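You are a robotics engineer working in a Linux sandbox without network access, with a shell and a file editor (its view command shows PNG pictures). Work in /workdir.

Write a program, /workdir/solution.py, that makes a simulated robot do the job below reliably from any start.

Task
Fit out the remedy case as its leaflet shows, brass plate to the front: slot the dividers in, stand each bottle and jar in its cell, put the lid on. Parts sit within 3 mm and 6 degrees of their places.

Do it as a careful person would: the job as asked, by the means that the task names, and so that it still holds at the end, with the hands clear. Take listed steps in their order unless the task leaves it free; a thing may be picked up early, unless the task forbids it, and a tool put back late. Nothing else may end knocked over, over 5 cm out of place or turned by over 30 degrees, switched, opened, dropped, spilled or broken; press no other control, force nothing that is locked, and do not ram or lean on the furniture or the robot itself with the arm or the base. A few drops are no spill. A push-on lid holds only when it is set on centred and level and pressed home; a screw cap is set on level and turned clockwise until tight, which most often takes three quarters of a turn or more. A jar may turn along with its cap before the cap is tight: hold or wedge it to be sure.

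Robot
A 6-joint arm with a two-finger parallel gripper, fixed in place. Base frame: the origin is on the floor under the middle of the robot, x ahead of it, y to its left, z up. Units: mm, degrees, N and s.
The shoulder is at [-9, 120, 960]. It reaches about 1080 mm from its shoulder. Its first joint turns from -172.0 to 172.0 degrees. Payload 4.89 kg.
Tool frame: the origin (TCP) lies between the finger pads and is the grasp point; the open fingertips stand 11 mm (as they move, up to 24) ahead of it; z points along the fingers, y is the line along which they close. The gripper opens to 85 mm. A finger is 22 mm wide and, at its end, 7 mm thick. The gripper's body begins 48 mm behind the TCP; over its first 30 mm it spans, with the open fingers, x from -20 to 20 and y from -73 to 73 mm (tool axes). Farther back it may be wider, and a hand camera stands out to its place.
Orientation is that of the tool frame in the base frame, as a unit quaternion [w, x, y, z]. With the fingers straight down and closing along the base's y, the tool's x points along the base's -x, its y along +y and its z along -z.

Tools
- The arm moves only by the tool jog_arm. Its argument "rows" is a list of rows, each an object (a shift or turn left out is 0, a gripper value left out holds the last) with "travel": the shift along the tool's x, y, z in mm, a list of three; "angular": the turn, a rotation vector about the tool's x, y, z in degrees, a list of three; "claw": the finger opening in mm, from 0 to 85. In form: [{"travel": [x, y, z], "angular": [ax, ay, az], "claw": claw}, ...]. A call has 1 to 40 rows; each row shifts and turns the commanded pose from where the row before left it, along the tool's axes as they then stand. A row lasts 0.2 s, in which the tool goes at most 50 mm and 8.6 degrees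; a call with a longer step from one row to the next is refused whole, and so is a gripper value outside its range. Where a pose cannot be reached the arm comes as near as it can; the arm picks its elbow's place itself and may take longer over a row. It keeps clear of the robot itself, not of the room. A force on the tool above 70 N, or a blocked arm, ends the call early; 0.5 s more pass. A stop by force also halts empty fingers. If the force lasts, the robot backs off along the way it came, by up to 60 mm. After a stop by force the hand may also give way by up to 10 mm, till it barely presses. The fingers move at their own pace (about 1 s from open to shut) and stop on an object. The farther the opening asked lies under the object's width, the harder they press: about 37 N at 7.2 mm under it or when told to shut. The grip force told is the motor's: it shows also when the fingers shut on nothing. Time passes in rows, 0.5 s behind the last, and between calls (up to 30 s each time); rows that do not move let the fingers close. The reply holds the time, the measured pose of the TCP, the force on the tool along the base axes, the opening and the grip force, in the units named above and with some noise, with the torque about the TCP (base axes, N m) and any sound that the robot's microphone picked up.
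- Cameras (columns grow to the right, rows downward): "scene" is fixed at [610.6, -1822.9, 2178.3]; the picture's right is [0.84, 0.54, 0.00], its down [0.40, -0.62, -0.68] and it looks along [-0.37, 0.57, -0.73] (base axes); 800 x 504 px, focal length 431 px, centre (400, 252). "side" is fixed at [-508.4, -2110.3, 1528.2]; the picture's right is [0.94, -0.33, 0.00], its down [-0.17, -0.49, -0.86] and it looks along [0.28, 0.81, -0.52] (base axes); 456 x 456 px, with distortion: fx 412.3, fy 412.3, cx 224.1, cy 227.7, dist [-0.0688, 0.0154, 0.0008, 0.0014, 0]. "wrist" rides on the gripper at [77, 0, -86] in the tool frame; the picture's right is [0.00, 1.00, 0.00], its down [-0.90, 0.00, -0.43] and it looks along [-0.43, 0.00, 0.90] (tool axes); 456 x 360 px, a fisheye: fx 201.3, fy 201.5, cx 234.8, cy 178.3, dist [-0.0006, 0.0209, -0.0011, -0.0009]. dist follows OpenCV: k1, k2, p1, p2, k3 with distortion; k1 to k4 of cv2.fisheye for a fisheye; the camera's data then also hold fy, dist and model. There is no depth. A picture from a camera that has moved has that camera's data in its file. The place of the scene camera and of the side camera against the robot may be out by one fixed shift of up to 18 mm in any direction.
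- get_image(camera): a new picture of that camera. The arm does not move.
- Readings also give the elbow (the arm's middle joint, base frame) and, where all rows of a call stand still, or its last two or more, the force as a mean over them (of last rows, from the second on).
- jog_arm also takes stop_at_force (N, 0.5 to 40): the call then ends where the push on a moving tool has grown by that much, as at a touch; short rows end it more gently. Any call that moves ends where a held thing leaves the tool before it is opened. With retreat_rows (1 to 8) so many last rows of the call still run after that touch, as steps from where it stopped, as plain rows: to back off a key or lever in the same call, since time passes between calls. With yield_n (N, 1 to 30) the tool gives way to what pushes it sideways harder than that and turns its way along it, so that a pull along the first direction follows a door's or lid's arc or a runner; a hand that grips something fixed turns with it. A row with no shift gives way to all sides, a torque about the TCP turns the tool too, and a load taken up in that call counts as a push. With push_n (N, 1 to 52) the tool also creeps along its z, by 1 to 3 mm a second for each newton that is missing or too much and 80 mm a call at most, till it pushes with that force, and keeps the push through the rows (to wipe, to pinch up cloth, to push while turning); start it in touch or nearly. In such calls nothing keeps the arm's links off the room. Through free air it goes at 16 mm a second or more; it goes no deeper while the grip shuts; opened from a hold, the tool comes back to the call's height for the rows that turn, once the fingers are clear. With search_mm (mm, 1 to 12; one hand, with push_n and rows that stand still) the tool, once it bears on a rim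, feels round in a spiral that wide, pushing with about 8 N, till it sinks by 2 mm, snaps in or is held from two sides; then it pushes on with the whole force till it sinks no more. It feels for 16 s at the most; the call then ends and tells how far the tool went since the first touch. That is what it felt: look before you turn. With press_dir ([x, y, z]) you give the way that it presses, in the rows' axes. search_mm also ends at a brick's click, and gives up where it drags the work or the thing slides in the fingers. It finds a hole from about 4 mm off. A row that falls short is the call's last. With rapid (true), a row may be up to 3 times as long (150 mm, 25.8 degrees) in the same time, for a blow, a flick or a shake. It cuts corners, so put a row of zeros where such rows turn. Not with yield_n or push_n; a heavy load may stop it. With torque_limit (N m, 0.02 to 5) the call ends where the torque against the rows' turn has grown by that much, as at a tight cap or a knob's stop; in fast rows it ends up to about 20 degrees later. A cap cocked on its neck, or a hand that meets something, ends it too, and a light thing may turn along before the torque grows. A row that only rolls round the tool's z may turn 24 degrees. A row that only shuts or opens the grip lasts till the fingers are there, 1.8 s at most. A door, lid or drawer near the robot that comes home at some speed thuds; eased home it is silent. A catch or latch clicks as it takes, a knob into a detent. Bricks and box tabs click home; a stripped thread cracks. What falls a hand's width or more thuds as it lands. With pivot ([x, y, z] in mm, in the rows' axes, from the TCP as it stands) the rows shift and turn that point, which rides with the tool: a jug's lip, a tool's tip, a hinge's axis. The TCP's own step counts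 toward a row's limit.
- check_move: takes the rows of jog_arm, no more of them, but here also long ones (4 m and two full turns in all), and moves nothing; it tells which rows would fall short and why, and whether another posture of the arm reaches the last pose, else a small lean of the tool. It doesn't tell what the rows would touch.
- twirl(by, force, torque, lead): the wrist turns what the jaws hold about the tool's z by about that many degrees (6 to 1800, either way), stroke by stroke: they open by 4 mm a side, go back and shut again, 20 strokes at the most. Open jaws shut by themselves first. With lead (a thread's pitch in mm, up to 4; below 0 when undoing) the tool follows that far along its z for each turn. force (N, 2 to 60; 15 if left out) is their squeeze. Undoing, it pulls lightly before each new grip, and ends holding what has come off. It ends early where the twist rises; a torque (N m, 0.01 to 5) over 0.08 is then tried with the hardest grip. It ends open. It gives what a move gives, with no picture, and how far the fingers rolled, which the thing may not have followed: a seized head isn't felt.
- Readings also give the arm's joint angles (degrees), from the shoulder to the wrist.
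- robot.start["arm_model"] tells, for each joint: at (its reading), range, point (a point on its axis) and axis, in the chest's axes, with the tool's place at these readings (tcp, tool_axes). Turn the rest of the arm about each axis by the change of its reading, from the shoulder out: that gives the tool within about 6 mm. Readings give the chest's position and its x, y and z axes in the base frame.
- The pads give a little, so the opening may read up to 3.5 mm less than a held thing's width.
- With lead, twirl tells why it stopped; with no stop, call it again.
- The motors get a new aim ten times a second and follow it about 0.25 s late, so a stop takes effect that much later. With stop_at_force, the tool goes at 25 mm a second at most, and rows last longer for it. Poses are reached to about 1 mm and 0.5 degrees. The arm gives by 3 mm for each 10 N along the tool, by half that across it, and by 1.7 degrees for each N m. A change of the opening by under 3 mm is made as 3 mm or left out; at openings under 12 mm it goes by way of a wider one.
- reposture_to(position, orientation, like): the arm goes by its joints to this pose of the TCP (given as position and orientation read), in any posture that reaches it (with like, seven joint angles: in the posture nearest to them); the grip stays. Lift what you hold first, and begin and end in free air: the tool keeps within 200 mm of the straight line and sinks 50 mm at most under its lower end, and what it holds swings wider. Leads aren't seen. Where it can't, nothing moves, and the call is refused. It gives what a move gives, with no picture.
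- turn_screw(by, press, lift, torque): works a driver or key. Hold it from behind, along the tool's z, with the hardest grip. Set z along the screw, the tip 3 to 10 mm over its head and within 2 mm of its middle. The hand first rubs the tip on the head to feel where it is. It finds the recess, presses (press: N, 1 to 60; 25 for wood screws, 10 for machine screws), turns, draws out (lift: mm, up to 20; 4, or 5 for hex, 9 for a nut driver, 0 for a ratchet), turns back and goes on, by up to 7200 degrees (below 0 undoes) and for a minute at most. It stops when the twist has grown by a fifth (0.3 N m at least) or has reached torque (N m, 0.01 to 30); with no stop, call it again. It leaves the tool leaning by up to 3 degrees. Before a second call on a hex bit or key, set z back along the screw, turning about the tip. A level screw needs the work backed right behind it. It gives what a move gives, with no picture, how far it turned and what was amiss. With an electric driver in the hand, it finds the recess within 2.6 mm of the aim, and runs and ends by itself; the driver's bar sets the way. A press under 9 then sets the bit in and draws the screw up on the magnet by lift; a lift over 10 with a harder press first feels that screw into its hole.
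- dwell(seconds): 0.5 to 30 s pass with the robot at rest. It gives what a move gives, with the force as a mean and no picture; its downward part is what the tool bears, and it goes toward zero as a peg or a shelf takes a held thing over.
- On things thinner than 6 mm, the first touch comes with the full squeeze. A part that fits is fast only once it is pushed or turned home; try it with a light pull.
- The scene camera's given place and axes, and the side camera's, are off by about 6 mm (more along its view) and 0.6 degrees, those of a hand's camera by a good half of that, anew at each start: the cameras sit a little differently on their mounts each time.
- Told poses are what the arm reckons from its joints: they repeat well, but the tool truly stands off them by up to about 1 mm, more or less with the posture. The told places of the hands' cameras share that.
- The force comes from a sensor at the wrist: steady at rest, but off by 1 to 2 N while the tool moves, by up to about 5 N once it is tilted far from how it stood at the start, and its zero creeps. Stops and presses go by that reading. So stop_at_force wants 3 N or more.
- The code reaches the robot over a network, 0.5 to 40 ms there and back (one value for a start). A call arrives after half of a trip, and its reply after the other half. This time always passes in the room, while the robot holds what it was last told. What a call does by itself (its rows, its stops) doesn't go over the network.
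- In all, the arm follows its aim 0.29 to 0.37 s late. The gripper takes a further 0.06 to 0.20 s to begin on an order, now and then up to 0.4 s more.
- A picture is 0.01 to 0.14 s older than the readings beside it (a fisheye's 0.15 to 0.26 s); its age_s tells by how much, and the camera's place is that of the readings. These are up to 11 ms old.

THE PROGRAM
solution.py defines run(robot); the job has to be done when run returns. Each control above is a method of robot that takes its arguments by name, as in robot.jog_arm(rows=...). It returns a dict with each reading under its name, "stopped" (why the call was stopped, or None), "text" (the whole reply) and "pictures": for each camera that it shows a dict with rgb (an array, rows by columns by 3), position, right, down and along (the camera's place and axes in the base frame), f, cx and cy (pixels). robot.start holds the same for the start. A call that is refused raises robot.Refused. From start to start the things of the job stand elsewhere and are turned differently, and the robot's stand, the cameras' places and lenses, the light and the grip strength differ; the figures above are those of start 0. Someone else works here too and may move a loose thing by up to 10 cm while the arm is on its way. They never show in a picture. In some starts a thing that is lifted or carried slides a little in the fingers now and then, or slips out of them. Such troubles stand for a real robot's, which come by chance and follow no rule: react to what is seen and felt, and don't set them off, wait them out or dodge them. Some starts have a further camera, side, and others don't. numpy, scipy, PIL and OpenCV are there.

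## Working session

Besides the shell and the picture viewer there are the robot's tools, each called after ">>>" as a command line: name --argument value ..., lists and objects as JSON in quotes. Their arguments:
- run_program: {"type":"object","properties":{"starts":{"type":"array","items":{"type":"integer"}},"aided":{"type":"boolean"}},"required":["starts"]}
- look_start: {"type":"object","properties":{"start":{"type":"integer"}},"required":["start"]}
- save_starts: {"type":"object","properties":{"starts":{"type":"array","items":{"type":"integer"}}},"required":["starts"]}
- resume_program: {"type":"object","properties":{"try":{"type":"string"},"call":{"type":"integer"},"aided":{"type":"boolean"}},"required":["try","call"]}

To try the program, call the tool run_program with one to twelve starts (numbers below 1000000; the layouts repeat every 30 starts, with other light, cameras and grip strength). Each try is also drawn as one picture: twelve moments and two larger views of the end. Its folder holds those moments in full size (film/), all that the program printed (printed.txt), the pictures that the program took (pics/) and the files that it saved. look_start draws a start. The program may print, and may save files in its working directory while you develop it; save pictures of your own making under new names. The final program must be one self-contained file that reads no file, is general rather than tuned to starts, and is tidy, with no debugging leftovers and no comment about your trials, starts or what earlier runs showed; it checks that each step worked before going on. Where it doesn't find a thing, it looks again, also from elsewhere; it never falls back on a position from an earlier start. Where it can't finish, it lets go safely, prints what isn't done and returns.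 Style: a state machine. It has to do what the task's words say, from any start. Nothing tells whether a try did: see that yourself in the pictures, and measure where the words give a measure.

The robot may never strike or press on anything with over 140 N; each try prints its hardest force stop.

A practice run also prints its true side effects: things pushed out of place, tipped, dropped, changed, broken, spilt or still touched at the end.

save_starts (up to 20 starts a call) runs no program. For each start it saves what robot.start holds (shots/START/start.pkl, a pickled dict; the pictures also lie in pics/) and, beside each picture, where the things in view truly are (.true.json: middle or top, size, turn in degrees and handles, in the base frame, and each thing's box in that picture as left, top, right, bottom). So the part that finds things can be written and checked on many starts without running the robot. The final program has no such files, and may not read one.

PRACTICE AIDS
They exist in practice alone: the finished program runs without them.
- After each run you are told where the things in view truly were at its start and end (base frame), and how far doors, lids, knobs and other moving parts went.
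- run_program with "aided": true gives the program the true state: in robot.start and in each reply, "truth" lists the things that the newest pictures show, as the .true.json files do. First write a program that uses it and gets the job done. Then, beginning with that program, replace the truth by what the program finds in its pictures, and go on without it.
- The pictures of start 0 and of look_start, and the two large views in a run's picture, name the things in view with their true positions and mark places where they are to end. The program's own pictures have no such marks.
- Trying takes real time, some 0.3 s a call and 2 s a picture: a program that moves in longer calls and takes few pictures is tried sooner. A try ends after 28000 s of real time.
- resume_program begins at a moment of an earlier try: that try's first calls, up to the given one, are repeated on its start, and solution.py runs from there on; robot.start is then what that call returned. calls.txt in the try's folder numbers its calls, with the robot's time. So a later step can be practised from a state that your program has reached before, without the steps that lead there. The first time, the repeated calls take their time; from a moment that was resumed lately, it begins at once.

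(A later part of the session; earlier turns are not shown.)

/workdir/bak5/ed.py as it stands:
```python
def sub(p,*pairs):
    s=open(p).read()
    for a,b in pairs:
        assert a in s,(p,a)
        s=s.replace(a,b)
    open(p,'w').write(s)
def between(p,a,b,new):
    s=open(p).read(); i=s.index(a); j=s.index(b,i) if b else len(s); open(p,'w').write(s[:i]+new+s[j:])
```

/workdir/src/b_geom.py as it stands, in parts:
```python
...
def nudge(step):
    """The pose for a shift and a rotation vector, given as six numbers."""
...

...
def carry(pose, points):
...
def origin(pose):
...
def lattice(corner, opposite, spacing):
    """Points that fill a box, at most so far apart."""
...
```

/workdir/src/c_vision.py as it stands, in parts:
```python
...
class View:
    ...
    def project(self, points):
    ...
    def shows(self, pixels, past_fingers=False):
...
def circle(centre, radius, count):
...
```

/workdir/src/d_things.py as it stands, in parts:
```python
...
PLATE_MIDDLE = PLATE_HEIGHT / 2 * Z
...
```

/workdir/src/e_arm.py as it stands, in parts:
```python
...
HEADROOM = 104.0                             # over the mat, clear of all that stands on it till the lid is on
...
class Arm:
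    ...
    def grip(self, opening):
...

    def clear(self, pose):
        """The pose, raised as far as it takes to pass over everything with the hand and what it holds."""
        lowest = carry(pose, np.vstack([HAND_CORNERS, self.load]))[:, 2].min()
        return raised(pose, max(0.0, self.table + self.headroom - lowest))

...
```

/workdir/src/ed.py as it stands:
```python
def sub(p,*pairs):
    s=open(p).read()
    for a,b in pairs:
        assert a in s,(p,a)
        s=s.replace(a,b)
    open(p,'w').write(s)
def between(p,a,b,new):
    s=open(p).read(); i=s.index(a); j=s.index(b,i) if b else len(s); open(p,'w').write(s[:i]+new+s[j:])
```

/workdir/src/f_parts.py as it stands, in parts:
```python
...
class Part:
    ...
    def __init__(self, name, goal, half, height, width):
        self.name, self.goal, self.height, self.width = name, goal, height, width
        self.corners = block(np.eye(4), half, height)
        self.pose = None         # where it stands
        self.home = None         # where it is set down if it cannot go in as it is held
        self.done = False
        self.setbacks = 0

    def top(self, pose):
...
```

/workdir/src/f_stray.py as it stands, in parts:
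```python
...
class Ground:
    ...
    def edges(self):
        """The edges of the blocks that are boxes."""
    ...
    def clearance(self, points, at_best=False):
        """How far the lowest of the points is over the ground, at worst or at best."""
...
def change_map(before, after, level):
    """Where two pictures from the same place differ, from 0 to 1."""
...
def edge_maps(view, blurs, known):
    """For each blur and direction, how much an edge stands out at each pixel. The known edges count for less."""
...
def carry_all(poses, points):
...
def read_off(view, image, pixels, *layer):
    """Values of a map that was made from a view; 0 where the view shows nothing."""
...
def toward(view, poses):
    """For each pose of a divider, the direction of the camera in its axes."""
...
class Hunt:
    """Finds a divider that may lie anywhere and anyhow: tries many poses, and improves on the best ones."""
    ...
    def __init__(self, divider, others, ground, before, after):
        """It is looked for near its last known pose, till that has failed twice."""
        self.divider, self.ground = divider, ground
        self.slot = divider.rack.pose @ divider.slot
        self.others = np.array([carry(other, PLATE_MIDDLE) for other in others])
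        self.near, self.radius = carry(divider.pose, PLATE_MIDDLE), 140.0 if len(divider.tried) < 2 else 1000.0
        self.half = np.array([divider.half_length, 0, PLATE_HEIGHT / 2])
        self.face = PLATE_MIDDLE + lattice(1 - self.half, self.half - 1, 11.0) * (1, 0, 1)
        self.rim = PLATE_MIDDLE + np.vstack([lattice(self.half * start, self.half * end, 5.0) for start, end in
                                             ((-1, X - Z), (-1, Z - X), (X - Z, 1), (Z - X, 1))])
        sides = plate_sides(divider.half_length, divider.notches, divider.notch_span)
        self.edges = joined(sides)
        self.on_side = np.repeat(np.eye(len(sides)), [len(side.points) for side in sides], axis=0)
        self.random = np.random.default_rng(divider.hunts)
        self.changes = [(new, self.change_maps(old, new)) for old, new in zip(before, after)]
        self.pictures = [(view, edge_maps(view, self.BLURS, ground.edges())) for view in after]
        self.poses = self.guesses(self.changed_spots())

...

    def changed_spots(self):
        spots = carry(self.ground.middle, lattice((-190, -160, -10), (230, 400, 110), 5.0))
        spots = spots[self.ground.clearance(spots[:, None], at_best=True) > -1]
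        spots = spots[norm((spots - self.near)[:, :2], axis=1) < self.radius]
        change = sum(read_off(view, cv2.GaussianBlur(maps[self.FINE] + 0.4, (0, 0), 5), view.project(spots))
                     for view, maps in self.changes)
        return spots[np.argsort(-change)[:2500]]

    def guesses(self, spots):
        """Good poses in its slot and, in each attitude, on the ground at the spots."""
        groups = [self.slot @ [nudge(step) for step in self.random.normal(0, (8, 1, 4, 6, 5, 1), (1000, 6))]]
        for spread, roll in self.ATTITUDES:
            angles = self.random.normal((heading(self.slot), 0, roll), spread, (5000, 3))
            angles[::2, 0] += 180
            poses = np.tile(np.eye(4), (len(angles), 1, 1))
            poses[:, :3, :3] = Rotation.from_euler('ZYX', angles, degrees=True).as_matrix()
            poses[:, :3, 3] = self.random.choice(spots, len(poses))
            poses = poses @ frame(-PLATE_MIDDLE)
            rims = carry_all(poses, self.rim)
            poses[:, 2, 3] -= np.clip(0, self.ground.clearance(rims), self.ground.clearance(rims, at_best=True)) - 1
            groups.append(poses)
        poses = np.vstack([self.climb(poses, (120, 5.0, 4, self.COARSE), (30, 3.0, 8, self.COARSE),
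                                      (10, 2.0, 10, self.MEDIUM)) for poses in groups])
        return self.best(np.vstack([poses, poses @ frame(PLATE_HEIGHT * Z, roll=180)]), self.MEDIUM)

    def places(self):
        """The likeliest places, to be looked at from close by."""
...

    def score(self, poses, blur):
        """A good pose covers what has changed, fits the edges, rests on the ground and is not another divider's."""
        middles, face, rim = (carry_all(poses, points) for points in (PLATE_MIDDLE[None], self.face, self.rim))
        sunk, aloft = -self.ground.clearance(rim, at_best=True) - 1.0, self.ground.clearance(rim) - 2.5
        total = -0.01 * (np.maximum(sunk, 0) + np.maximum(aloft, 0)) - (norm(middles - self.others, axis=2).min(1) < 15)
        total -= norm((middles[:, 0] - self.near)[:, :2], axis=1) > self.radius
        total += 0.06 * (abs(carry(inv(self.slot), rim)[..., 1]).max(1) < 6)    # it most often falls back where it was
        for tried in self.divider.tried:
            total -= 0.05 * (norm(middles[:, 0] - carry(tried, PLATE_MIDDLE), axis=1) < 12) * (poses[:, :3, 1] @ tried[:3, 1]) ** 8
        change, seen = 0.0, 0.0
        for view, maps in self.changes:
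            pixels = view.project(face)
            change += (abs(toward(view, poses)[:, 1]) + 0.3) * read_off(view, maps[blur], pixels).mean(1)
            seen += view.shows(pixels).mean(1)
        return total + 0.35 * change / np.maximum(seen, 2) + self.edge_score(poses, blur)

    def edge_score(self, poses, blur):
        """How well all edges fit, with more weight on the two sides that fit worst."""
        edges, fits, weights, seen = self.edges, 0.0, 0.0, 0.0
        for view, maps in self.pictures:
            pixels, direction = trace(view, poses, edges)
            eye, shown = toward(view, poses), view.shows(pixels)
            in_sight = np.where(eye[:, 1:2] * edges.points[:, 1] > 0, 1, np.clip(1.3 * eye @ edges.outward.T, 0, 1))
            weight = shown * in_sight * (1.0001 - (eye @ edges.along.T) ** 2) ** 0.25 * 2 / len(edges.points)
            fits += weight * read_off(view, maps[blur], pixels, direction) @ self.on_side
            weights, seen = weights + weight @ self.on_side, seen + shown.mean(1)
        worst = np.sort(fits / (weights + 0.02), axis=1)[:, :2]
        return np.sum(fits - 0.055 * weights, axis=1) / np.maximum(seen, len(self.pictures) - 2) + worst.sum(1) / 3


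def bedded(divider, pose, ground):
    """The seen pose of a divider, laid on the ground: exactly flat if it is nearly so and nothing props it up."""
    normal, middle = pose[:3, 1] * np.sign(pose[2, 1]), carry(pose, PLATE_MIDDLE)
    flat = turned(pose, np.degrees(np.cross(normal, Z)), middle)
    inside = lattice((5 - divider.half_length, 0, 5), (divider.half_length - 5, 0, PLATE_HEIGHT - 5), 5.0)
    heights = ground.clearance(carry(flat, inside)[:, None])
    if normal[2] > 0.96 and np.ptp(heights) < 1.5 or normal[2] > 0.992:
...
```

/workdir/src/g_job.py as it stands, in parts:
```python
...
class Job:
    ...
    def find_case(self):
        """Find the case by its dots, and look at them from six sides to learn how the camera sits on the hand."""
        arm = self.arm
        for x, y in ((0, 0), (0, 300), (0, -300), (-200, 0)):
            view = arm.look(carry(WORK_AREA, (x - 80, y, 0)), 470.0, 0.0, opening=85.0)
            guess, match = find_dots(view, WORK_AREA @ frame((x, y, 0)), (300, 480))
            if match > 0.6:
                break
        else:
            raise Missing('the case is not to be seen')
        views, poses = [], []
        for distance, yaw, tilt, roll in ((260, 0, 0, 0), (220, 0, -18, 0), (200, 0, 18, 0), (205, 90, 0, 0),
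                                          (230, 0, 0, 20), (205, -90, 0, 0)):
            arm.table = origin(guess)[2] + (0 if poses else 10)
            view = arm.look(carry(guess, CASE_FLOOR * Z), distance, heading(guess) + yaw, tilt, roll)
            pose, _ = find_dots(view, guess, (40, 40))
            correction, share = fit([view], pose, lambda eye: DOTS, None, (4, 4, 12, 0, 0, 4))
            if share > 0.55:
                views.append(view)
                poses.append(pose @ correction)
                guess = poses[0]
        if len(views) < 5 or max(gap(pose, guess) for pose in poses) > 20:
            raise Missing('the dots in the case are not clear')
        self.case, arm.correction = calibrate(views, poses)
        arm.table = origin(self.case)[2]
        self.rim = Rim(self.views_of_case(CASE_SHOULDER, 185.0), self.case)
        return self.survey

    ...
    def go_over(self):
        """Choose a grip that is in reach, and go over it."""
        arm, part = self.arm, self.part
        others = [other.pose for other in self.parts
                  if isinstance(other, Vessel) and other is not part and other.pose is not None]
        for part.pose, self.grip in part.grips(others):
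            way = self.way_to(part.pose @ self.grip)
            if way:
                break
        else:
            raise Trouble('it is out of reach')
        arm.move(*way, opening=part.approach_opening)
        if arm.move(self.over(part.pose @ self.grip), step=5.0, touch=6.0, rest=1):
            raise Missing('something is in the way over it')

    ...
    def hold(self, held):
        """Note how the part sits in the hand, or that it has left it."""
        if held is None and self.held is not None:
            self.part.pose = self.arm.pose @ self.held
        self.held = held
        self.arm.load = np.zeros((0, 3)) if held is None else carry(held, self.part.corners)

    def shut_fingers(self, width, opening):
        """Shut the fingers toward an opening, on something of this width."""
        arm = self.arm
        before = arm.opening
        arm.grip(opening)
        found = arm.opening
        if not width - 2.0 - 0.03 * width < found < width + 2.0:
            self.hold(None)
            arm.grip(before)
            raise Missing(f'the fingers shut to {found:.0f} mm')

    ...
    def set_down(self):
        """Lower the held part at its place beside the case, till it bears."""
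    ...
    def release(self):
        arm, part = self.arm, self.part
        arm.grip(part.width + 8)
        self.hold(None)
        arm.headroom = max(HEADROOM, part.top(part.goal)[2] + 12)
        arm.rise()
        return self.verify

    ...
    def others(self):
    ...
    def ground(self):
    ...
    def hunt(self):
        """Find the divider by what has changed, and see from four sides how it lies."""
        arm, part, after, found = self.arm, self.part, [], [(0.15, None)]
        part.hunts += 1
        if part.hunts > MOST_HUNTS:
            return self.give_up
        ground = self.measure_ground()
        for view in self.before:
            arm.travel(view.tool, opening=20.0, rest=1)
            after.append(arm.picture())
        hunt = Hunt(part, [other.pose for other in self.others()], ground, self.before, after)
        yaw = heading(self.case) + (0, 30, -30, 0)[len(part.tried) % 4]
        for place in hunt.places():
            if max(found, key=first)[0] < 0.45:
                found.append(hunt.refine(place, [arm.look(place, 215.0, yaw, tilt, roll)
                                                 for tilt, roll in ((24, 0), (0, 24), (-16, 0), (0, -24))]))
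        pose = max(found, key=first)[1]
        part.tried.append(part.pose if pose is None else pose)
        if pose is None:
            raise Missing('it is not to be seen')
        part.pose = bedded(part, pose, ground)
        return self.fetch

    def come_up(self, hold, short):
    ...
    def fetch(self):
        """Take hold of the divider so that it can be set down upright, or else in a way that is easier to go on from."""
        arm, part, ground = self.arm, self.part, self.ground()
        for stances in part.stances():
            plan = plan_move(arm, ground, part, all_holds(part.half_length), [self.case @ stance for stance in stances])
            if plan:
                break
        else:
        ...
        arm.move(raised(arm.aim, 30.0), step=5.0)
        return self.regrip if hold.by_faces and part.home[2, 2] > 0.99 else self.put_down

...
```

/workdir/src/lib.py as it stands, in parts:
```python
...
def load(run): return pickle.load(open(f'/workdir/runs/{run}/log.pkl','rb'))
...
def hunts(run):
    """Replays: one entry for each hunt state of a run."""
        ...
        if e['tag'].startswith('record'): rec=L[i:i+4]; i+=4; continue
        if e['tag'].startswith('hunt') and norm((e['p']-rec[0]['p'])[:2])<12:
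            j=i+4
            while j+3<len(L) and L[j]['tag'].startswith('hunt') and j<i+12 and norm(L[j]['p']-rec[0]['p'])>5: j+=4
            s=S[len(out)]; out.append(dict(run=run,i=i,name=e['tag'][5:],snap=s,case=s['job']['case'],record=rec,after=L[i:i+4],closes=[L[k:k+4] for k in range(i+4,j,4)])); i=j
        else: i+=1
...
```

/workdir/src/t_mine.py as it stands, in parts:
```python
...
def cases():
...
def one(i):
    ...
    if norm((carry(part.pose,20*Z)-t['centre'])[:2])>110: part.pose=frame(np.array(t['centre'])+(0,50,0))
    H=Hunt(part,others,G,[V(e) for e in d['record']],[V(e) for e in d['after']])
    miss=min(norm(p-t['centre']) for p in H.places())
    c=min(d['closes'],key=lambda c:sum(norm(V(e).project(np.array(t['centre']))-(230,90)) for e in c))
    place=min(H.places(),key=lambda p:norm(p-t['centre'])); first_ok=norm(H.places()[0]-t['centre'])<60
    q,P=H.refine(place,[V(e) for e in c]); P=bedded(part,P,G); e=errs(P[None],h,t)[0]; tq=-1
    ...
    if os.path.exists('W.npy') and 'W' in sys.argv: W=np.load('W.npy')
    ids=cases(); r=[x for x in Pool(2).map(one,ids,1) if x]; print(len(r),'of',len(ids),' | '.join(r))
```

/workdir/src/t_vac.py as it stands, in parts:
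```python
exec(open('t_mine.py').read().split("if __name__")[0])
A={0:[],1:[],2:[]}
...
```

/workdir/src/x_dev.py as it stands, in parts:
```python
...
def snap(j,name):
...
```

```bash
cd /workdir/src; python - <<'E'
from ed import *
between('f_stray.py',"    def score(self","    def edge_score",'''    def score(self, poses, blur):
        return self.likeliness(poses) + self.steadiness(poses) + self.change_score(poses, blur) + self.edge_score(poses, blur)

    def likeliness(self, poses):
        """It tends to be in its slot or where it was set down, and is seldom upside down. It is not where another is."""
        middles, corners = carry_all(poses, PLATE_MIDDLE[None]), carry_all(poses, self.divider.corners)

        def like(pose):
            return (norm(middles[:, 0] - carry(pose, PLATE_MIDDLE), axis=1) < 12) * (poses[:, :3, 1] @ pose[:3, 1]) ** 8

        in_slot = np.all(abs(carry(inv(self.slot), corners)[..., :2]) < (self.divider.half_length + 20, 9), axis=(1, 2))
        total = self.slot_odds * in_slot + 0.1 * np.minimum(poses[:, 2, 2], 0) - 0.06 * sum(map(like, self.divider.tried))
        if self.divider.set_down:
            total += 0.2 * like(self.divider.home) * (poses[:, :3, 0] @ self.divider.home[:3, 0]) ** 8
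        total -= 0.6 * np.maximum(1 - norm(middles - self.others, axis=2).min(1, initial=99) / 18, 0)
        return total - (norm((middles[:, 0] - self.near)[:, :2], axis=1) > self.radius)

    def steadiness(self, poses):
        """It neither sinks into the ground nor floats, and it is borne on all sides of its middle."""
        points = carry_all(poses, np.vstack([self.rim, self.face]))
        gaps = self.ground.clearance(points[:, :, None])
        sunk, aloft = -self.ground.clearance(points, at_best=True) - 1.0, np.maximum(gaps.min(1) - 2.5, 0)
        outward = (points - carry_all(poses, PLATE_MIDDLE[None])) @ circle(0, 1, 8).outward.T
        borne = (outward - 5 * np.maximum(gaps - aloft[:, None] - 3.5, 0)[..., None]).max(1).min(1)
        return -0.01 * (np.maximum(sunk, 0) + aloft + np.clip(-borne - 3, 0, 10))

    def change_score(self, poses, blur):
        """How well it covers what has changed."""
        change, seen = 0.0, 0.0
        for view, maps in self.changes:
            pixels = view.project(carry_all(poses, self.face))
            change += (abs(toward(view, poses)[:, 1]) + 0.3) * read_off(view, maps[blur], pixels).mean(1)
            seen += view.shows(pixels).mean(1)
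        return 0.35 * change / np.maximum(seen, 2)

''')
between('f_stray.py',"        self.changes = [(new","    def changed_spots",'''        self.changes, vacated = [], []
        for old, new in zip(before, after):
            change = change_map(old, new, origin(ground.middle)[2] + 25)
            pixels = new.project(carry(self.slot, lattice((-self.half[0] - 3, -4, 8), (self.half[0] + 3, 4, 42), 3.0)))
            vacated.extend(read_off(new, change, pixels)[new.shows(pixels)])
            cv2.fillConvexPoly(change, cv2.convexHull(np.rint(pixels).astype(np.int32)), 0.5)
            self.changes.append((new, {blur: cv2.GaussianBlur(change - 0.5, (0, 0), blur) for blur in self.BLURS}))
        self.slot_odds = np.clip(0.62 - np.mean(vacated), 0.04, 0.3)
        self.pictures = [(view, edge_maps(view, self.BLURS, ground.edges())) for view in after]
        self.poses = self.guesses(self.changed_spots())

''')
sub('f_stray.py',
("        self.others = np.array([carry(other, PLATE_MIDDLE) for other in others])\n",
"""        self.others = np.reshape([carry(other.pose, PLATE_MIDDLE + x * X) for other in others
                                  for x in np.arange(10 - other.half_length, other.half_length, 10)], (-1, 3))
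"""),
("lattice((-190, -160, -10)","lattice((-150, -160, -10)"),
("""        \"\"\"Good poses in its slot and, in each attitude, on the ground at the spots.\"\"\"
        groups = [self.slot @ [nudge(step) for step in self.random.normal(0, (8, 1, 4, 6, 5, 1), (1000, 6))]]
""","""        \"\"\"Good poses in its slot, where it was last and, in each attitude, on the ground at the spots.\"\"\"
        scatter = [nudge(step) for step in self.random.normal(0, (6, 2, 4, 6, 5, 1), (1000, 6))]
        groups = [self.slot @ scatter, self.divider.pose @ scatter]
"""),
("* (poses[:, :3, 0] @ self.divider.home[:3, 0]) ** 8","* (poses[:, :3, 0] @ self.divider.pose[:3, 0]) ** 8"),("like(self.divider.home)","like(self.divider.pose)"))
sub('f_parts.py',("        self.done = False\n","        self.set_down = False    # whether it was put at its pose and has not been looked at since\n        self.done = False\n"))
sub('g_job.py',("Hunt(part, [other.pose for other in self.others()], ground","Hunt(part, [other for other in self.others() if isinstance(other, Divider)], ground"),
("        part.tried.append(part.pose if pose is None else pose)\n","        part.tried.append(part.pose if pose is None else pose)\n        part.set_down = False\n"),
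("""        part.pose = bedded(part, pose, ground)
""","""        part.pose = bedded(part, pose, ground)
        arm.keep_over(carry(part.pose, part.corners))
"""),
("""        arm = self.arm
        self.set_down()
        arm.grip(arm.opening + 10)
        self.hold(None)
""","""        arm, part = self.arm, self.part
        self.set_down()
        arm.grip(arm.opening + 10)
        self.hold(None)
        part.set_down = True
        arm.keep_over(carry(part.pose, part.corners))
"""),
("        arm.headroom = max(HEADROOM, part.top(part.goal)[2] + 12)\n","        arm.keep_over(carry(part.pose, part.corners))\n"),
("""        self.held = held
""","""        self.held, self.arm.headroom = held, HEADROOM
"""),
("""        if not width - 2.0 - 0.03 * width < found < width + 2.0:
            self.hold(None)
""","""        if not width - 2.0 - 0.03 * width < found < width + 2.0:
"""),
("""        return self.regrip if hold.by_faces and part.home[2, 2] > 0.99 else self.put_down""",
"""        return self.regrip if hold.by_faces and min(part.pose[2, 2], part.home[2, 2]) > 0.9 else self.put_down"""))
sub('e_arm.py',("    def clear(self, pose):",'''    def keep_over(self, corners):
        self.headroom = max(HEADROOM, corners[:, 2].max() + 12 - self.table)

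    def clear(self, pose):'''))
sub('t_mine.py',("    H=Hunt(part,others,G,","""    class O: pass
    os_=[]
    for o in others:
        x=O(); x.pose=o; x.half_length=10.5 if abs(o[:3,:3]-np.eye(3)).max()<1e-9 else 100.5 if abs(o[:3,0]@d['case'][:3,1])>.9 else 40.5
        if abs(o[2,3]-d['case'][2,3])>2: os_.append(x)
    S=pickle.load(open(f"/workdir/runs/{d['run']}/snap.pkl",'rb')) if not isinstance(i,int) else []; prev=[s['state'] for s in S if s['clock']<d['snap']['clock']]
    part.set_down=prev[-1:]==['put_down']
    H=Hunt(part,os_,G,"""),
("    place=min(H.places(),key=lambda p:norm(p-t['centre']));","    place=min(H.places(),key=lambda p:norm(p-t['centre']));"))
E
export OMP_NUM_THREADS=1; (time python t_mine.py 3) > /tmp/mine.txt 2>&1
```

```text
Still running in the background as job /tmp/bash_jobs.1000/805f1c4ab98d (pid 5606).
```

```bash
for i in $(seq 57); do grep -q real /tmp/mine.txt && break; sleep 10; done; cat /tmp/mine.txt
```

```text
(no output)
```

```bash
for i in $(seq 57); do grep -q real /tmp/mine.txt && break; sleep 10; done; cat /tmp/mine.txt
```

```text
40 of 142 4 e4 q0.61 t0.61 | 7 e4 q0.41 t0.40 | 13 e6 q0.57 t0.58 | 17 e9 q0.65 t0.62 | 21 e4 q0.59 t0.59 | 26 e7 q0.64 t0.62 | 27 e5 q0.54 t0.54 | 36 e4 q0.55 t0.56 | (021_100, 13) e3 q0.43 t0.44 far39 | (021_94, 7) e13 q0.26 t0.25 | (021_94, 8) e12 q0.25 t0.23 | (021_99, 3) e5 q0.44 t0.44 | (023_92, 0) e105 q0.31 t-1.00 far102 | (023_92, 2) e38 q0.37 t-1.00 | (023_92, 3) e42 q0.29 t-1.00 | (023_92, 4) e39 q0.28 t-1.00 far32 | (023_90, 1) e4 q0.60 t-1.00 | (023_90, 2) e4 q0.62 t-1.00 | (023_90, 3) e4 q0.60 t-1.00 | (023_90, 5) e10 q0.65 t-1.00 | (023_100, 0) e88 q0.23 t-1.00 far101 | (023_100, 1) e115 q0.27 t-1.00 far121 | (023_100, 5) e92 q0.27 t-1.00 far71 | (023_100, 9) e153 q0.37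 t-1.00 far120 | (023_100, 11) e28 q0.49 t-1.00 | (023_100, 14) e52 q0.39 t-1.00 far77 | (023_100, 15) e2 q0.69 t-1.00 far46 | (023_100, 16) e53 q0.39 t-1.00 far82 | (023_100, 17) e54 q0.39 t-1.00 far76 | (023_100, 18) e152 q0.55 t-1.00 far167 | (023_100, 19) e158 q0.58 t-1.00 far172 | (023_101, 0) e116 q0.24 t-1.00 far90 | (023_101, 2) e153 q0.35 t-1.00 far146 | (023_105, 0) e4 q0.59 t-1.00 | (023_105, 1) e103 q0.61 t-1.00 far113 | (023_97, 1) e71 q0.63 t-1.00 far72 | (023_97, 2) e37 q0.56 t-1.00 | (023_97, 4) e6 q0.42 t-1.00 | (023_97, 5) e44 q0.66 t-1.00 | (023_97, 6) e151 q0.56 t-1.00 far85

real	27m16.960s
user	52m34.208s
sys	0m55.511s
```

```bash
cd /workdir/src; python - <<'E'
from ed import *
between('lib.py',"        if e['tag'].startswith('hunt') and norm(","            s=S[len(out)]","""        same=lambda a,b: norm((a['p']-b['p'])[:2])<4 and abs(a['R']-b['R']).max()<0.03
        if e['tag'].startswith('hunt') and same(e,rec[0]):
            j=i+4
            while j<len(L) and L[j]['tag'].startswith('hunt') and not same(L[j],rec[0]): j+=1
            j=i+min((j-i)//4*4,12)
""")
sub('t_mine.py',("ids=cases(); r=","ids=[i for i in cases() if len(sys.argv)<3 or any(str(i).replace(\"'\",'').replace(' ','')==a or len(a)>2 and a[0]!='(' and a in str(i) for a in sys.argv[2:])]; r="))
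E
python - <<'E'
exec(open('/workdir/src/lib.py').read())
for r in (90,92,97,100,101,105):
    run='023_start%d'%r; print(r,len(hunts(run)),sum(l.startswith('hunt') for l in open(f'/workdir/runs/{run}/dev.txt')),end=' | ')
E
export OMP_NUM_THREADS=1; time python t_mine.py 3 023_
```

```text
90 8 8 | 92 11 11 | 97 10 10 | 100 30 30 | 101 6 6 | 105 4 4 | 16 of 43 (023_92, 2) e39 q0.29 t-1.00 | (023_92, 3) e40 q0.29 t-1.00 | (023_92, 4) e65 q0.28 t-1.00 far31 | (023_90, 1) e5 q0.61 t-1.00 | (023_90, 2) e5 q0.60 t-1.00 | (023_90, 3) e6 q0.61 t-1.00 | (023_90, 4) e4 q0.60 t-1.00 | (023_90, 6) e9 q0.64 t-1.00 | (023_100, 18) e68 q0.50 t-1.00 far78 | (023_100, 19) e118 q0.52 t-1.00 | (023_101, 2) e4 q0.52 t-1.00 | (023_101, 3) e6 q0.55 t-1.00 | (023_105, 0) e4 q0.59 t-1.00 | (023_105, 3) e4 q0.31 t-1.00 | (023_97, 1) e7 q0.63 t-1.00 | (023_97, 3) e37 q0.76 t-1.00
real	8m37.674s
user	16m33.323s
sys	0m16.056s
```

```bash
cd /workdir/src; python rec.py 023_start97 | cut -c1-120 | tail -n +7 | grep -v "trouble the part slipped"; python - <<'E'
from ed import *
sub('f_stray.py',("""        middles, corners = carry_all(poses, PLATE_MIDDLE[None]), carry_all(poses, self.divider.corners)
""","""        middles, corners = carry_all(poses, PLATE_MIDDLE[None]), carry_all(inv(self.slot) @ poses, self.divider.corners)
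"""),
("""        in_slot = np.all(abs(carry(inv(self.slot), corners)[..., :2]) < (self.divider.half_length + 20, 9), axis=(1, 2))
        total = self.slot_odds * in_slot + 0.1 * np.minimum(poses[:, 2, 2], 0) - 0.06 * sum(map(like, self.divider.tried))
        if self.divider.set_down:
            total += 0.2 * like(self.divider.pose) * (poses[:, :3, 0] @ self.divider.pose[:3, 0]) ** 8
""","""        over_slot = np.all(abs(corners[..., :2]) < (self.divider.half_length + 20, 9), axis=(1, 2))
        total = self.slot_odds * over_slot * np.clip(1 - corners[..., 2].min(1) / 20, 0, 1)
        total += 0.1 * np.minimum(poses[:, 2, 2], 0) - 0.06 * sum(map(like, self.divider.tried))
        if self.divider.left_at is not None:
            total += 0.2 * like(self.divider.left_at) * (poses[:, :3, 0] @ self.divider.left_at[:3, 0]) ** 8
"""))
sub('f_parts.py',("        self.set_down = False    # whether it was put at its pose and has not been looked at since\n","        self.left_at = None      # where it was set down, till it is held again\n"))
sub('g_job.py',("        part.set_down = False\n",""),("        part.set_down = True\n","        part.left_at = part.pose\n"),
("        self.held, self.arm.headroom = held, HEADROOM\n","        self.held, self.part.left_at, self.arm.headroom = held, None, HEADROOM\n"))
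sub('t_mine.py',("part.set_down=prev[-1:]==['put_down']","part.left_at=part.pose if prev[-1:]==['put_down'] else None"))
E
./mk.sh x_dev.py x_drop.py
```

```text
   found [32 232 27] normal 86 up 4 true [0.9 -1.7 -3.9] tilt 0
   plan w 3.2 20.0 at [0 0 16] cost 0.0 lean 4 0 twist 21 1 to [-100 -40 20] up 1.0
DROP wayroll short divider 2 t 215.3 #61 0.64
   found [22 162 12] normal 14 up 93 true [0.8 -0 -0.4] tilt 88
   plan w 40.0 52.0 at [-20 -1 20] cost 1.4 lean 8 20 twist 67 129 to [-100 -0 8] up 0.0 #71 0.57
   found [-102 -2 1] normal 0 up 90 true [0.5 0.4 -1.3] tilt 90
   plan w 81.0 85.0 at [0 3 11] cost 3.9 lean 30 60 twist 50 136 to [-100 0 20] up 1.0 #87 0.63
   found [-102 -1 20] normal 89 up 1 true [-0 -1 -0.1] tilt 1
   plan w 3.2 20.0 at [0 0 16] cost 0.0 lean 1 0 twist 40 2 to [-100 -40 20] up 1.0 >release@577.8 >release@632.7
DROP wayroll short divider 4 t 651.5 #111 0.43 #115 0.39
   found [19 255 17] normal 9 up 98 true [-1.1 -0.8 0.3] tilt 90
   plan w 81.0 85.0 at [-0 -5 13] cost 4.0 lean 53 45 twist 88 45 to [-100 -40 20] up 1.0 #125 0.66
   found [-117 -42 1] normal 0 up 90 true [0.3 0.4 0.5] tilt 90
   plan w 81.0 85.0 at [0 3 11] cost 3.9 lean 30 60 twist 30 137 to [-100 0 20] up 1.0 #135 0.65
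   found [-100 1 20] normal 88 up 2 true [-0.1 -0.8 -0.2] tilt 0
   plan w 3.2 20.0 at [0 0 16] cost 0.0 lean 2 0 twist 40 1 to [-100 -40 20] up 1.0 >release@959.1
DROP wayroll long divider t 980.0 #152 0.56
   found [75 198 14] normal 0 up 90 true [0.1 -1.4 -0 ] tilt 90
   plan w 40.0 52.0 at [51 -1 20] cost 1.4 lean 20 34 twist 83 85 to [0 125 104] up -0.0 #162 0.59
   found [-0 126 89] normal 50 up 91 true [-0 0.1 -0.8] tilt 90
   plan w 3.2 20.0 at [62 0 20] cost 0.7 lean 58 45 twist 58 91 to [100 0 20] up 1.0 >release@1199.2
```

>>> run_program --starts '[92,99,103,108,109,96]' --aided true

```text
start 92: the program ran to its end; ended at 1075 s after 821 calls; force stops 0; side effects: none; picture: runs/024_start92/film.png
truly, at the start (base frame, mm): short divider middle [747.0, 302.0, 775.0], turned -98.0 degrees; short divider middle [742.0, 263.0, 775.0], turned -98.0 degrees; short divider middle [736.0, 223.0, 775.0], turned -98.0 degrees; short divider middle [731.0, 183.0, 775.0], turned -98.0 degrees; long divider middle [831.0, 230.0, 775.0], turned -98.0 degrees; hawthorn tincture bottle middle [518.0, -142.0, 791.0], turned -14.0 degrees; valerian tincture bottle middle [595.0, 262.0, 791.0], turned -98.0 degrees; arnica tincture bottle middle [589.0, -272.0, 791.0], turned -98.0 degrees; thyme tincture bottle middle [638.0, 165.0, 791.0], turned -98.0 degrees; yarrow tincture bottle middle [517.0, -323.0, 791.0], turned -98.0 degrees; corked violet jar middle [607.0, 351.0, 792.0], turned -98.0 degrees; corked marigold jar middle [586.0, -332.0, 792.0], turned -98.0 degrees; corked sage jar middle [533.0, -204.0, 792.0], turned -98.0 degrees; corked rose jar middle [582.0, 198.0, 792.0], turned -98.0 degrees; corked linden jar middle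 [590.0, -196.0, 792.0], turned 29.0 degrees; case lid middle [726.0, -265.0, 796.0], turned -98.0 degrees
truly, at the end (base frame, mm): short divider middle [551.0, 1.0, 754.0], turned -1.0 degrees; short divider middle [661.0, -61.0, 782.0], turned -99.0 degrees; long divider middle [831.0, 230.0, 775.0], turned -98.0 degrees; hawthorn tincture bottle middle [518.0, -142.0, 791.0], turned -14.0 degrees; valerian tincture bottle middle [595.0, 262.0, 791.0], turned -98.0 degrees; arnica tincture bottle middle [589.0, -272.0, 791.0], turned -98.0 degrees; thyme tincture bottle middle [638.0, 165.0, 791.0], turned -98.0 degrees; yarrow tincture bottle middle [517.0, -323.0, 791.0], turned -98.0 degrees; corked violet jar middle [607.0, 351.0, 792.0], turned -98.0 degrees; corked marigold jar middle [586.0, -332.0, 792.0], turned -98.0 degrees; corked sage jar middle [533.0, -204.0, 792.0], turned -98.0 degrees; corked rose jar middle [582.0, 198.0, 792.0], turned -98.0 degrees; corked linden jar middle [590.0, -196.0, 792.0], turned 29.0 degrees; case lid middle [726.0, -265.0, 796.0], turned -98.0 degrees; remedy case middle [670.0, -2.0, 780.0], turned -99.0 degrees; cream work board middle [671.0, 0.0, 753.0], turned -98.0 degrees
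short divider 1: harness
short divider 1: it did not go in
short divider 2: harness
short divider 2: the fingers shut to 0 mm
short divider 2: the fingers shut to 0 mm
short divider 2: the fingers shut to 71 mm
short divider 2: the fingers shut to 31 mm
short divider 2: the fingers shut to 31 mm
short divider 2: the fingers shut to 31 mm
short divider 2: the fingers shut to 0 mm
short divider 2: the fingers shut to 0 mm
short divider 2: the fingers shut to 0 mm
short divider 2: the fingers shut to 0 mm
['short divider 2', 'short divider 3', 'short divider 4', 'long divider']

start 99: the program ran to its end; ended at 786 s after 883 calls; force stops 0; side effects: none; picture: runs/024_start99/film.png
truly, at the start (base frame, mm): short divider middle [942.0, 146.0, 775.0], turned -105.0 degrees; short divider middle [932.0, 107.0, 775.0], turned -105.0 degrees; short divider middle [922.0, 69.0, 775.0], turned -105.0 degrees; short divider middle [912.0, 30.0, 775.0], turned -105.0 degrees; long divider middle [1017.0, 64.0, 775.0], turned -105.0 degrees; hawthorn tincture bottle middle [677.0, -270.0, 791.0], turned -105.0 degrees; valerian tincture bottle middle [787.0, 125.0, 791.0], turned -105.0 degrees; arnica tincture bottle middle [715.0, -404.0, 791.0], turned -105.0 degrees; thyme tincture bottle middle [817.0, 24.0, 791.0], turned -105.0 degrees; yarrow tincture bottle middle [636.0, -446.0, 791.0], turned -105.0 degrees; corked violet jar middle [820.0, 181.0, 792.0], turned 76.0 degrees; corked marigold jar middle [704.0, -464.0, 792.0], turned -105.0 degrees; corked sage jar middle [667.0, -330.0, 792.0], turned -105.0 degrees; corked rose jar middle [765.0, 63.0, 792.0], turned -105.0 degrees; corked linden jar middle [738.0, -317.0, 792.0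], turned -105.0 degrees; case lid middle [852.0, -414.0, 796.0], turned -105.0 degrees
truly, at the end (base frame, mm): short divider middle [843.0, -87.0, 782.0], turned -105.0 degrees; short divider middle [833.0, -125.0, 782.0], turned -105.0 degrees; short divider middle [822.0, -164.0, 782.0], turned -105.0 degrees; short divider middle [812.0, -202.0, 782.0], turned -105.0 degrees; long divider middle [827.0, -144.0, 782.0], turned 75.0 degrees; hawthorn tincture bottle middle [677.0, -270.0, 791.0], turned -105.0 degrees; valerian tincture bottle middle [787.0, 125.0, 791.0], turned -105.0 degrees; arnica tincture bottle middle [715.0, -404.0, 791.0], turned -105.0 degrees; thyme tincture bottle middle [817.0, 24.0, 791.0], turned -105.0 degrees; yarrow tincture bottle middle [636.0, -446.0, 791.0], turned -105.0 degrees; corked violet jar middle [820.0, 181.0, 792.0], turned 76.0 degrees; corked marigold jar middle [704.0, -464.0, 792.0], turned -105.0 degrees; corked sage jar middle [667.0, -330.0, 792.0], turned -105.0 degrees; corked rose jar middle [765.0, 63.0, 792.0], turned -105.0 degrees; corked linden jar middle [737.0, -317.0, 792.0], turned -105.0 degrees; case lid middle [852.0, -414.0, 796.0], turned -105.0 degrees
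short divider 3: harness
long divider: harness
[]

start 103: the program ran to its end; ended at 1137 s after 1220 calls; force stops 0; side effects: none; picture: runs/024_start103/film.png
truly, at the start (base frame, mm): short divider middle [838.0, 455.0, 775.0], turned -86.0 degrees; short divider middle [841.0, 416.0, 775.0], turned -86.0 degrees; short divider middle [844.0, 376.0, 775.0], turned -86.0 degrees; short divider middle [847.0, 336.0, 775.0], turned -86.0 degrees; long divider middle [935.0, 403.0, 775.0], turned -86.0 degrees; hawthorn tincture bottle middle [724.0, -25.0, 791.0], turned -86.0 degrees; valerian tincture bottle middle [698.0, 385.0, 791.0], turned -86.0 degrees; arnica tincture bottle middle [803.0, -139.0, 791.0], turned -86.0 degrees; thyme tincture bottle middle [760.0, 299.0, 791.0], turned -86.0 degrees; yarrow tincture bottle middle [743.0, -204.0, 791.0], turned -86.0 degrees; corked violet jar middle [691.0, 474.0, 792.0], turned -86.0 degrees; corked marigold jar middle [816.0, -215.0, 792.0], turned 71.0 degrees; corked sage jar middle [734.0, -84.0, 792.0], turned -86.0 degrees; corked rose jar middle [680.0, 330.0, 792.0], turned 128.0 degrees; corked linden jar middle [796.0, -49.0, 792.0], turned -86.0 degrees; case lid middle [936.0, -104.0, 796.0], turned -86.0 degrees
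truly, at the end (base frame, mm): short divider middle [838.0, 455.0, 775.0], turned -86.0 degrees; short divider middle [841.0, 416.0, 775.0], turned -86.0 degrees; short divider middle [844.0, 376.0, 775.0], turned -86.0 degrees; short divider middle [835.0, 286.0, 754.0], turned 5.0 degrees; long divider middle [936.0, 403.0, 775.0], turned -86.0 degrees; hawthorn tincture bottle middle [724.0, -25.0, 791.0], turned -86.0 degrees; valerian tincture bottle middle [698.0, 385.0, 791.0], turned -86.0 degrees; arnica tincture bottle middle [803.0, -139.0, 791.0], turned -86.0 degrees; thyme tincture bottle middle [760.0, 299.0, 791.0], turned -86.0 degrees; yarrow tincture bottle middle [743.0, -204.0, 791.0], turned -86.0 degrees; corked violet jar middle [692.0, 474.0, 792.0], turned -86.0 degrees; corked marigold jar middle [816.0, -215.0, 792.0], turned 71.0 degrees; corked sage jar middle [734.0, -84.0, 792.0], turned -86.0 degrees; corked rose jar middle [680.0, 330.0, 792.0], turned 128.0 degrees; corked linden jar middle [796.0, -49.0, 792.0], turned -86.0 degrees; case lid middle [936.0, -104.0, 796.0], turned -86.0 degrees
short divider 1: harness
short divider 1: the fingers shut to 73 mm
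['short divider 1', 'short divider 2', 'short divider 3', 'short divider 4', 'long divider']

start 108: the program ran to its end; ended at 1943 s after 4149 calls; force stops 0; side effects: none; picture: runs/024_start108/film.png
truly, at the start (base frame, mm): short divider middle [663.0, 617.0, 775.0], turned -77.0 degrees; short divider middle [672.0, 578.0, 775.0], turned -77.0 degrees; short divider middle [681.0, 539.0, 775.0], turned -77.0 degrees; short divider middle [690.0, 500.0, 775.0], turned -77.0 degrees; long divider middle [767.0, 579.0, 775.0], turned -77.0 degrees; hawthorn tincture bottle middle [625.0, 125.0, 791.0], turned -77.0 degrees; valerian tincture bottle middle [535.0, 525.0, 791.0], turned -77.0 degrees; arnica tincture bottle middle [720.0, 24.0, 791.0], turned -77.0 degrees; thyme tincture bottle middle [610.0, 450.0, 791.0], turned -77.0 degrees; yarrow tincture bottle middle [671.0, -49.0, 791.0], turned -77.0 degrees; corked violet jar middle [515.0, 612.0, 792.0], turned -77.0 degrees; corked marigold jar middle [728.0, -33.0, 792.0], turned -139.0 degrees; corked sage jar middle [643.0, 67.0, 792.0], turned -77.0 degrees; corked rose jar middle [546.0, 460.0, 792.0], turned -77.0 degrees; corked linden jar middle [693.0, 91.0, 792.0], turned 169.0 degrees; case lid middle [846.0, 79.0, 796.0], turned -77.0 degrees
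truly, at the end (base frame, mm): short divider middle [686.0, 363.0, 782.0], turned -78.0 degrees; short divider middle [694.0, 325.0, 782.0], turned 102.0 degrees; short divider middle [702.0, 285.0, 782.0], turned -78.0 degrees; short divider middle [711.0, 247.0, 782.0], turned -78.0 degrees; long divider middle [811.0, 587.0, 750.0], turned -80.0 degrees; hawthorn tincture bottle middle [625.0, 125.0, 791.0], turned -77.0 degrees; valerian tincture bottle middle [535.0, 525.0, 791.0], turned -77.0 degrees; arnica tincture bottle middle [720.0, 24.0, 791.0], turned -77.0 degrees; thyme tincture bottle middle [610.0, 450.0, 791.0], turned -77.0 degrees; yarrow tincture bottle middle [671.0, -49.0, 791.0], turned -77.0 degrees; corked violet jar middle [515.0, 612.0, 792.0], turned -77.0 degrees; corked marigold jar middle [728.0, -33.0, 792.0], turned -139.0 degrees; corked sage jar middle [643.0, 67.0, 792.0], turned -77.0 degrees; corked rose jar middle [546.0, 460.0, 792.0], turned -77.0 degrees; corked linden jar middle [693.0, 91.0, 792.0], turned 169.0 degrees; case lid middle [846.0, 79.0, 796.0], turned -77.0 degrees
short divider 3: harness
short divider 4: the part slipped out of the fingers
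short divider 4: harness
long divider: harness
long divider: the fingers cannot get at it
long divider: the fingers cannot get at it
long divider: the fingers cannot get at it
long divider: the fingers cannot get at it
long divider: the fingers cannot get at it
long divider: the fingers shut to 0 mm
long divider: the fingers cannot get at it
long divider: the fingers cannot get at it
long divider: the fingers shut to 0 mm
long divider: the fingers shut to 0 mm
['long divider']

start 109: the program ran to its end; ended at 1373 s after 960 calls; force stops 0; side effects: none; picture: runs/024_start109/film.png
truly, at the start (base frame, mm): short divider middle [755.0, 290.0, 775.0], turned -96.0 degrees; short divider middle [751.0, 250.0, 775.0], turned -96.0 degrees; short divider middle [746.0, 210.0, 775.0], turned -96.0 degrees; short divider middle [742.0, 171.0, 775.0], turned -96.0 degrees; long divider middle [841.0, 220.0, 775.0], turned -96.0 degrees; hawthorn tincture bottle middle [554.0, -160.0, 791.0], turned -96.0 degrees; valerian tincture bottle middle [625.0, 252.0, 791.0], turned 45.0 degrees; arnica tincture bottle middle [610.0, -288.0, 791.0], turned -96.0 degrees; thyme tincture bottle middle [649.0, 151.0, 791.0], turned -96.0 degrees; yarrow tincture bottle middle [539.0, -340.0, 791.0], turned -96.0 degrees; corked violet jar middle [615.0, 336.0, 792.0], turned -96.0 degrees; corked marigold jar middle [608.0, -348.0, 792.0], turned -96.0 degrees; corked sage jar middle [552.0, -221.0, 792.0], turned -96.0 degrees; corked rose jar middle [592.0, 182.0, 792.0], turned -96.0 degrees; corked linden jar middle [620.0, -198.0, 792.0], turned -96.0 degrees; case lid middle [759.0, -291.0, 796.0], turned -82.0 degrees
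truly, at the end (base frame, mm): short divider middle [756.0, 290.0, 775.0], turned -96.0 degrees; short divider middle [751.0, 250.0, 775.0], turned -96.0 degrees; short divider middle [747.0, 210.0, 775.0], turned -96.0 degrees; short divider middle [726.0, 117.0, 754.0], turned -4.0 degrees; long divider middle [841.0, 220.0, 775.0], turned -96.0 degrees; hawthorn tincture bottle middle [554.0, -160.0, 791.0], turned -96.0 degrees; valerian tincture bottle middle [626.0, 252.0, 791.0], turned 45.0 degrees; arnica tincture bottle middle [610.0, -287.0, 791.0], turned -96.0 degrees; thyme tincture bottle middle [649.0, 151.0, 791.0], turned -96.0 degrees; yarrow tincture bottle middle [539.0, -340.0, 791.0], turned -96.0 degrees; corked violet jar middle [615.0, 336.0, 792.0], turned -96.0 degrees; corked marigold jar middle [608.0, -348.0, 792.0], turned -96.0 degrees; corked sage jar middle [552.0, -221.0, 792.0], turned -96.0 degrees; corked rose jar middle [593.0, 182.0, 792.0], turned -96.0 degrees; corked linden jar middle [620.0, -198.0, 792.0], turned -96.0 degrees; case lid middle [759.0, -291.0, 796.0], turned -82.0 degrees
short divider 1: harness
['short divider 1', 'short divider 2', 'short divider 3', 'short divider 4', 'long divider']

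start 96: the program ran to its end; ended at 1165 s after 932 calls; force stops 0; side effects: none; picture: runs/024_start96/film.png
truly, at the start (base frame, mm): short divider middle [875.0, 229.0, 775.0], turned -100.0 degrees; short divider middle [868.0, 189.0, 775.0], turned -100.0 degrees; short divider middle [861.0, 150.0, 775.0], turned -100.0 degrees; short divider middle [854.0, 110.0, 775.0], turned -100.0 degrees; long divider middle [956.0, 153.0, 775.0], turned -100.0 degrees; hawthorn tincture bottle middle [645.0, -208.0, 791.0], turned -100.0 degrees; valerian tincture bottle middle [722.0, 195.0, 791.0], turned -100.0 degrees; arnica tincture bottle middle [693.0, -338.0, 791.0], turned -100.0 degrees; thyme tincture bottle middle [760.0, 97.0, 791.0], turned -100.0 degrees; yarrow tincture bottle middle [618.0, -386.0, 791.0], turned -100.0 degrees; corked violet jar middle [754.0, 280.0, 792.0], turned -178.0 degrees; corked marigold jar middle [671.0, -400.0, 792.0], turned -104.0 degrees; corked sage jar middle [639.0, -268.0, 792.0], turned -100.0 degrees; corked rose jar middle [706.0, 132.0, 792.0], turned -100.0 degrees; corked linden jar middle [718.0, -239.0, 792.0], turned 153.0 degrees; case lid middle [830.0, -337.0, 796.0], turned -100.0 degrees
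truly, at the end (base frame, mm): short divider middle [875.0, 228.0, 775.0], turned -100.0 degrees; short divider middle [868.0, 189.0, 775.0], turned -100.0 degrees; short divider middle [836.0, 71.0, 754.0], turned -167.0 degrees; short divider middle [775.0, -130.0, 782.0], turned -100.0 degrees; long divider middle [956.0, 153.0, 775.0], turned -100.0 degrees; hawthorn tincture bottle middle [645.0, -208.0, 791.0], turned -100.0 degrees; valerian tincture bottle middle [722.0, 195.0, 791.0], turned -100.0 degrees; arnica tincture bottle middle [693.0, -338.0, 791.0], turned -100.0 degrees; thyme tincture bottle middle [760.0, 97.0, 791.0], turned -100.0 degrees; yarrow tincture bottle middle [619.0, -386.0, 791.0], turned -100.0 degrees; corked violet jar middle [754.0, 279.0, 792.0], turned -178.0 degrees; corked marigold jar middle [671.0, -400.0, 792.0], turned -104.0 degrees; corked sage jar middle [640.0, -268.0, 792.0], turned -100.0 degrees; corked rose jar middle [706.0, 132.0, 792.0], turned -100.0 degrees; corked linden jar middle [718.0, -239.0, 792.0], turned 153.0 degrees; case lid middle [830.0, -337.0, 796.0], turned -100.0 degrees
short divider 2: harness
['short divider 2', 'short divider 3', 'short divider 4', 'long divider']
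```

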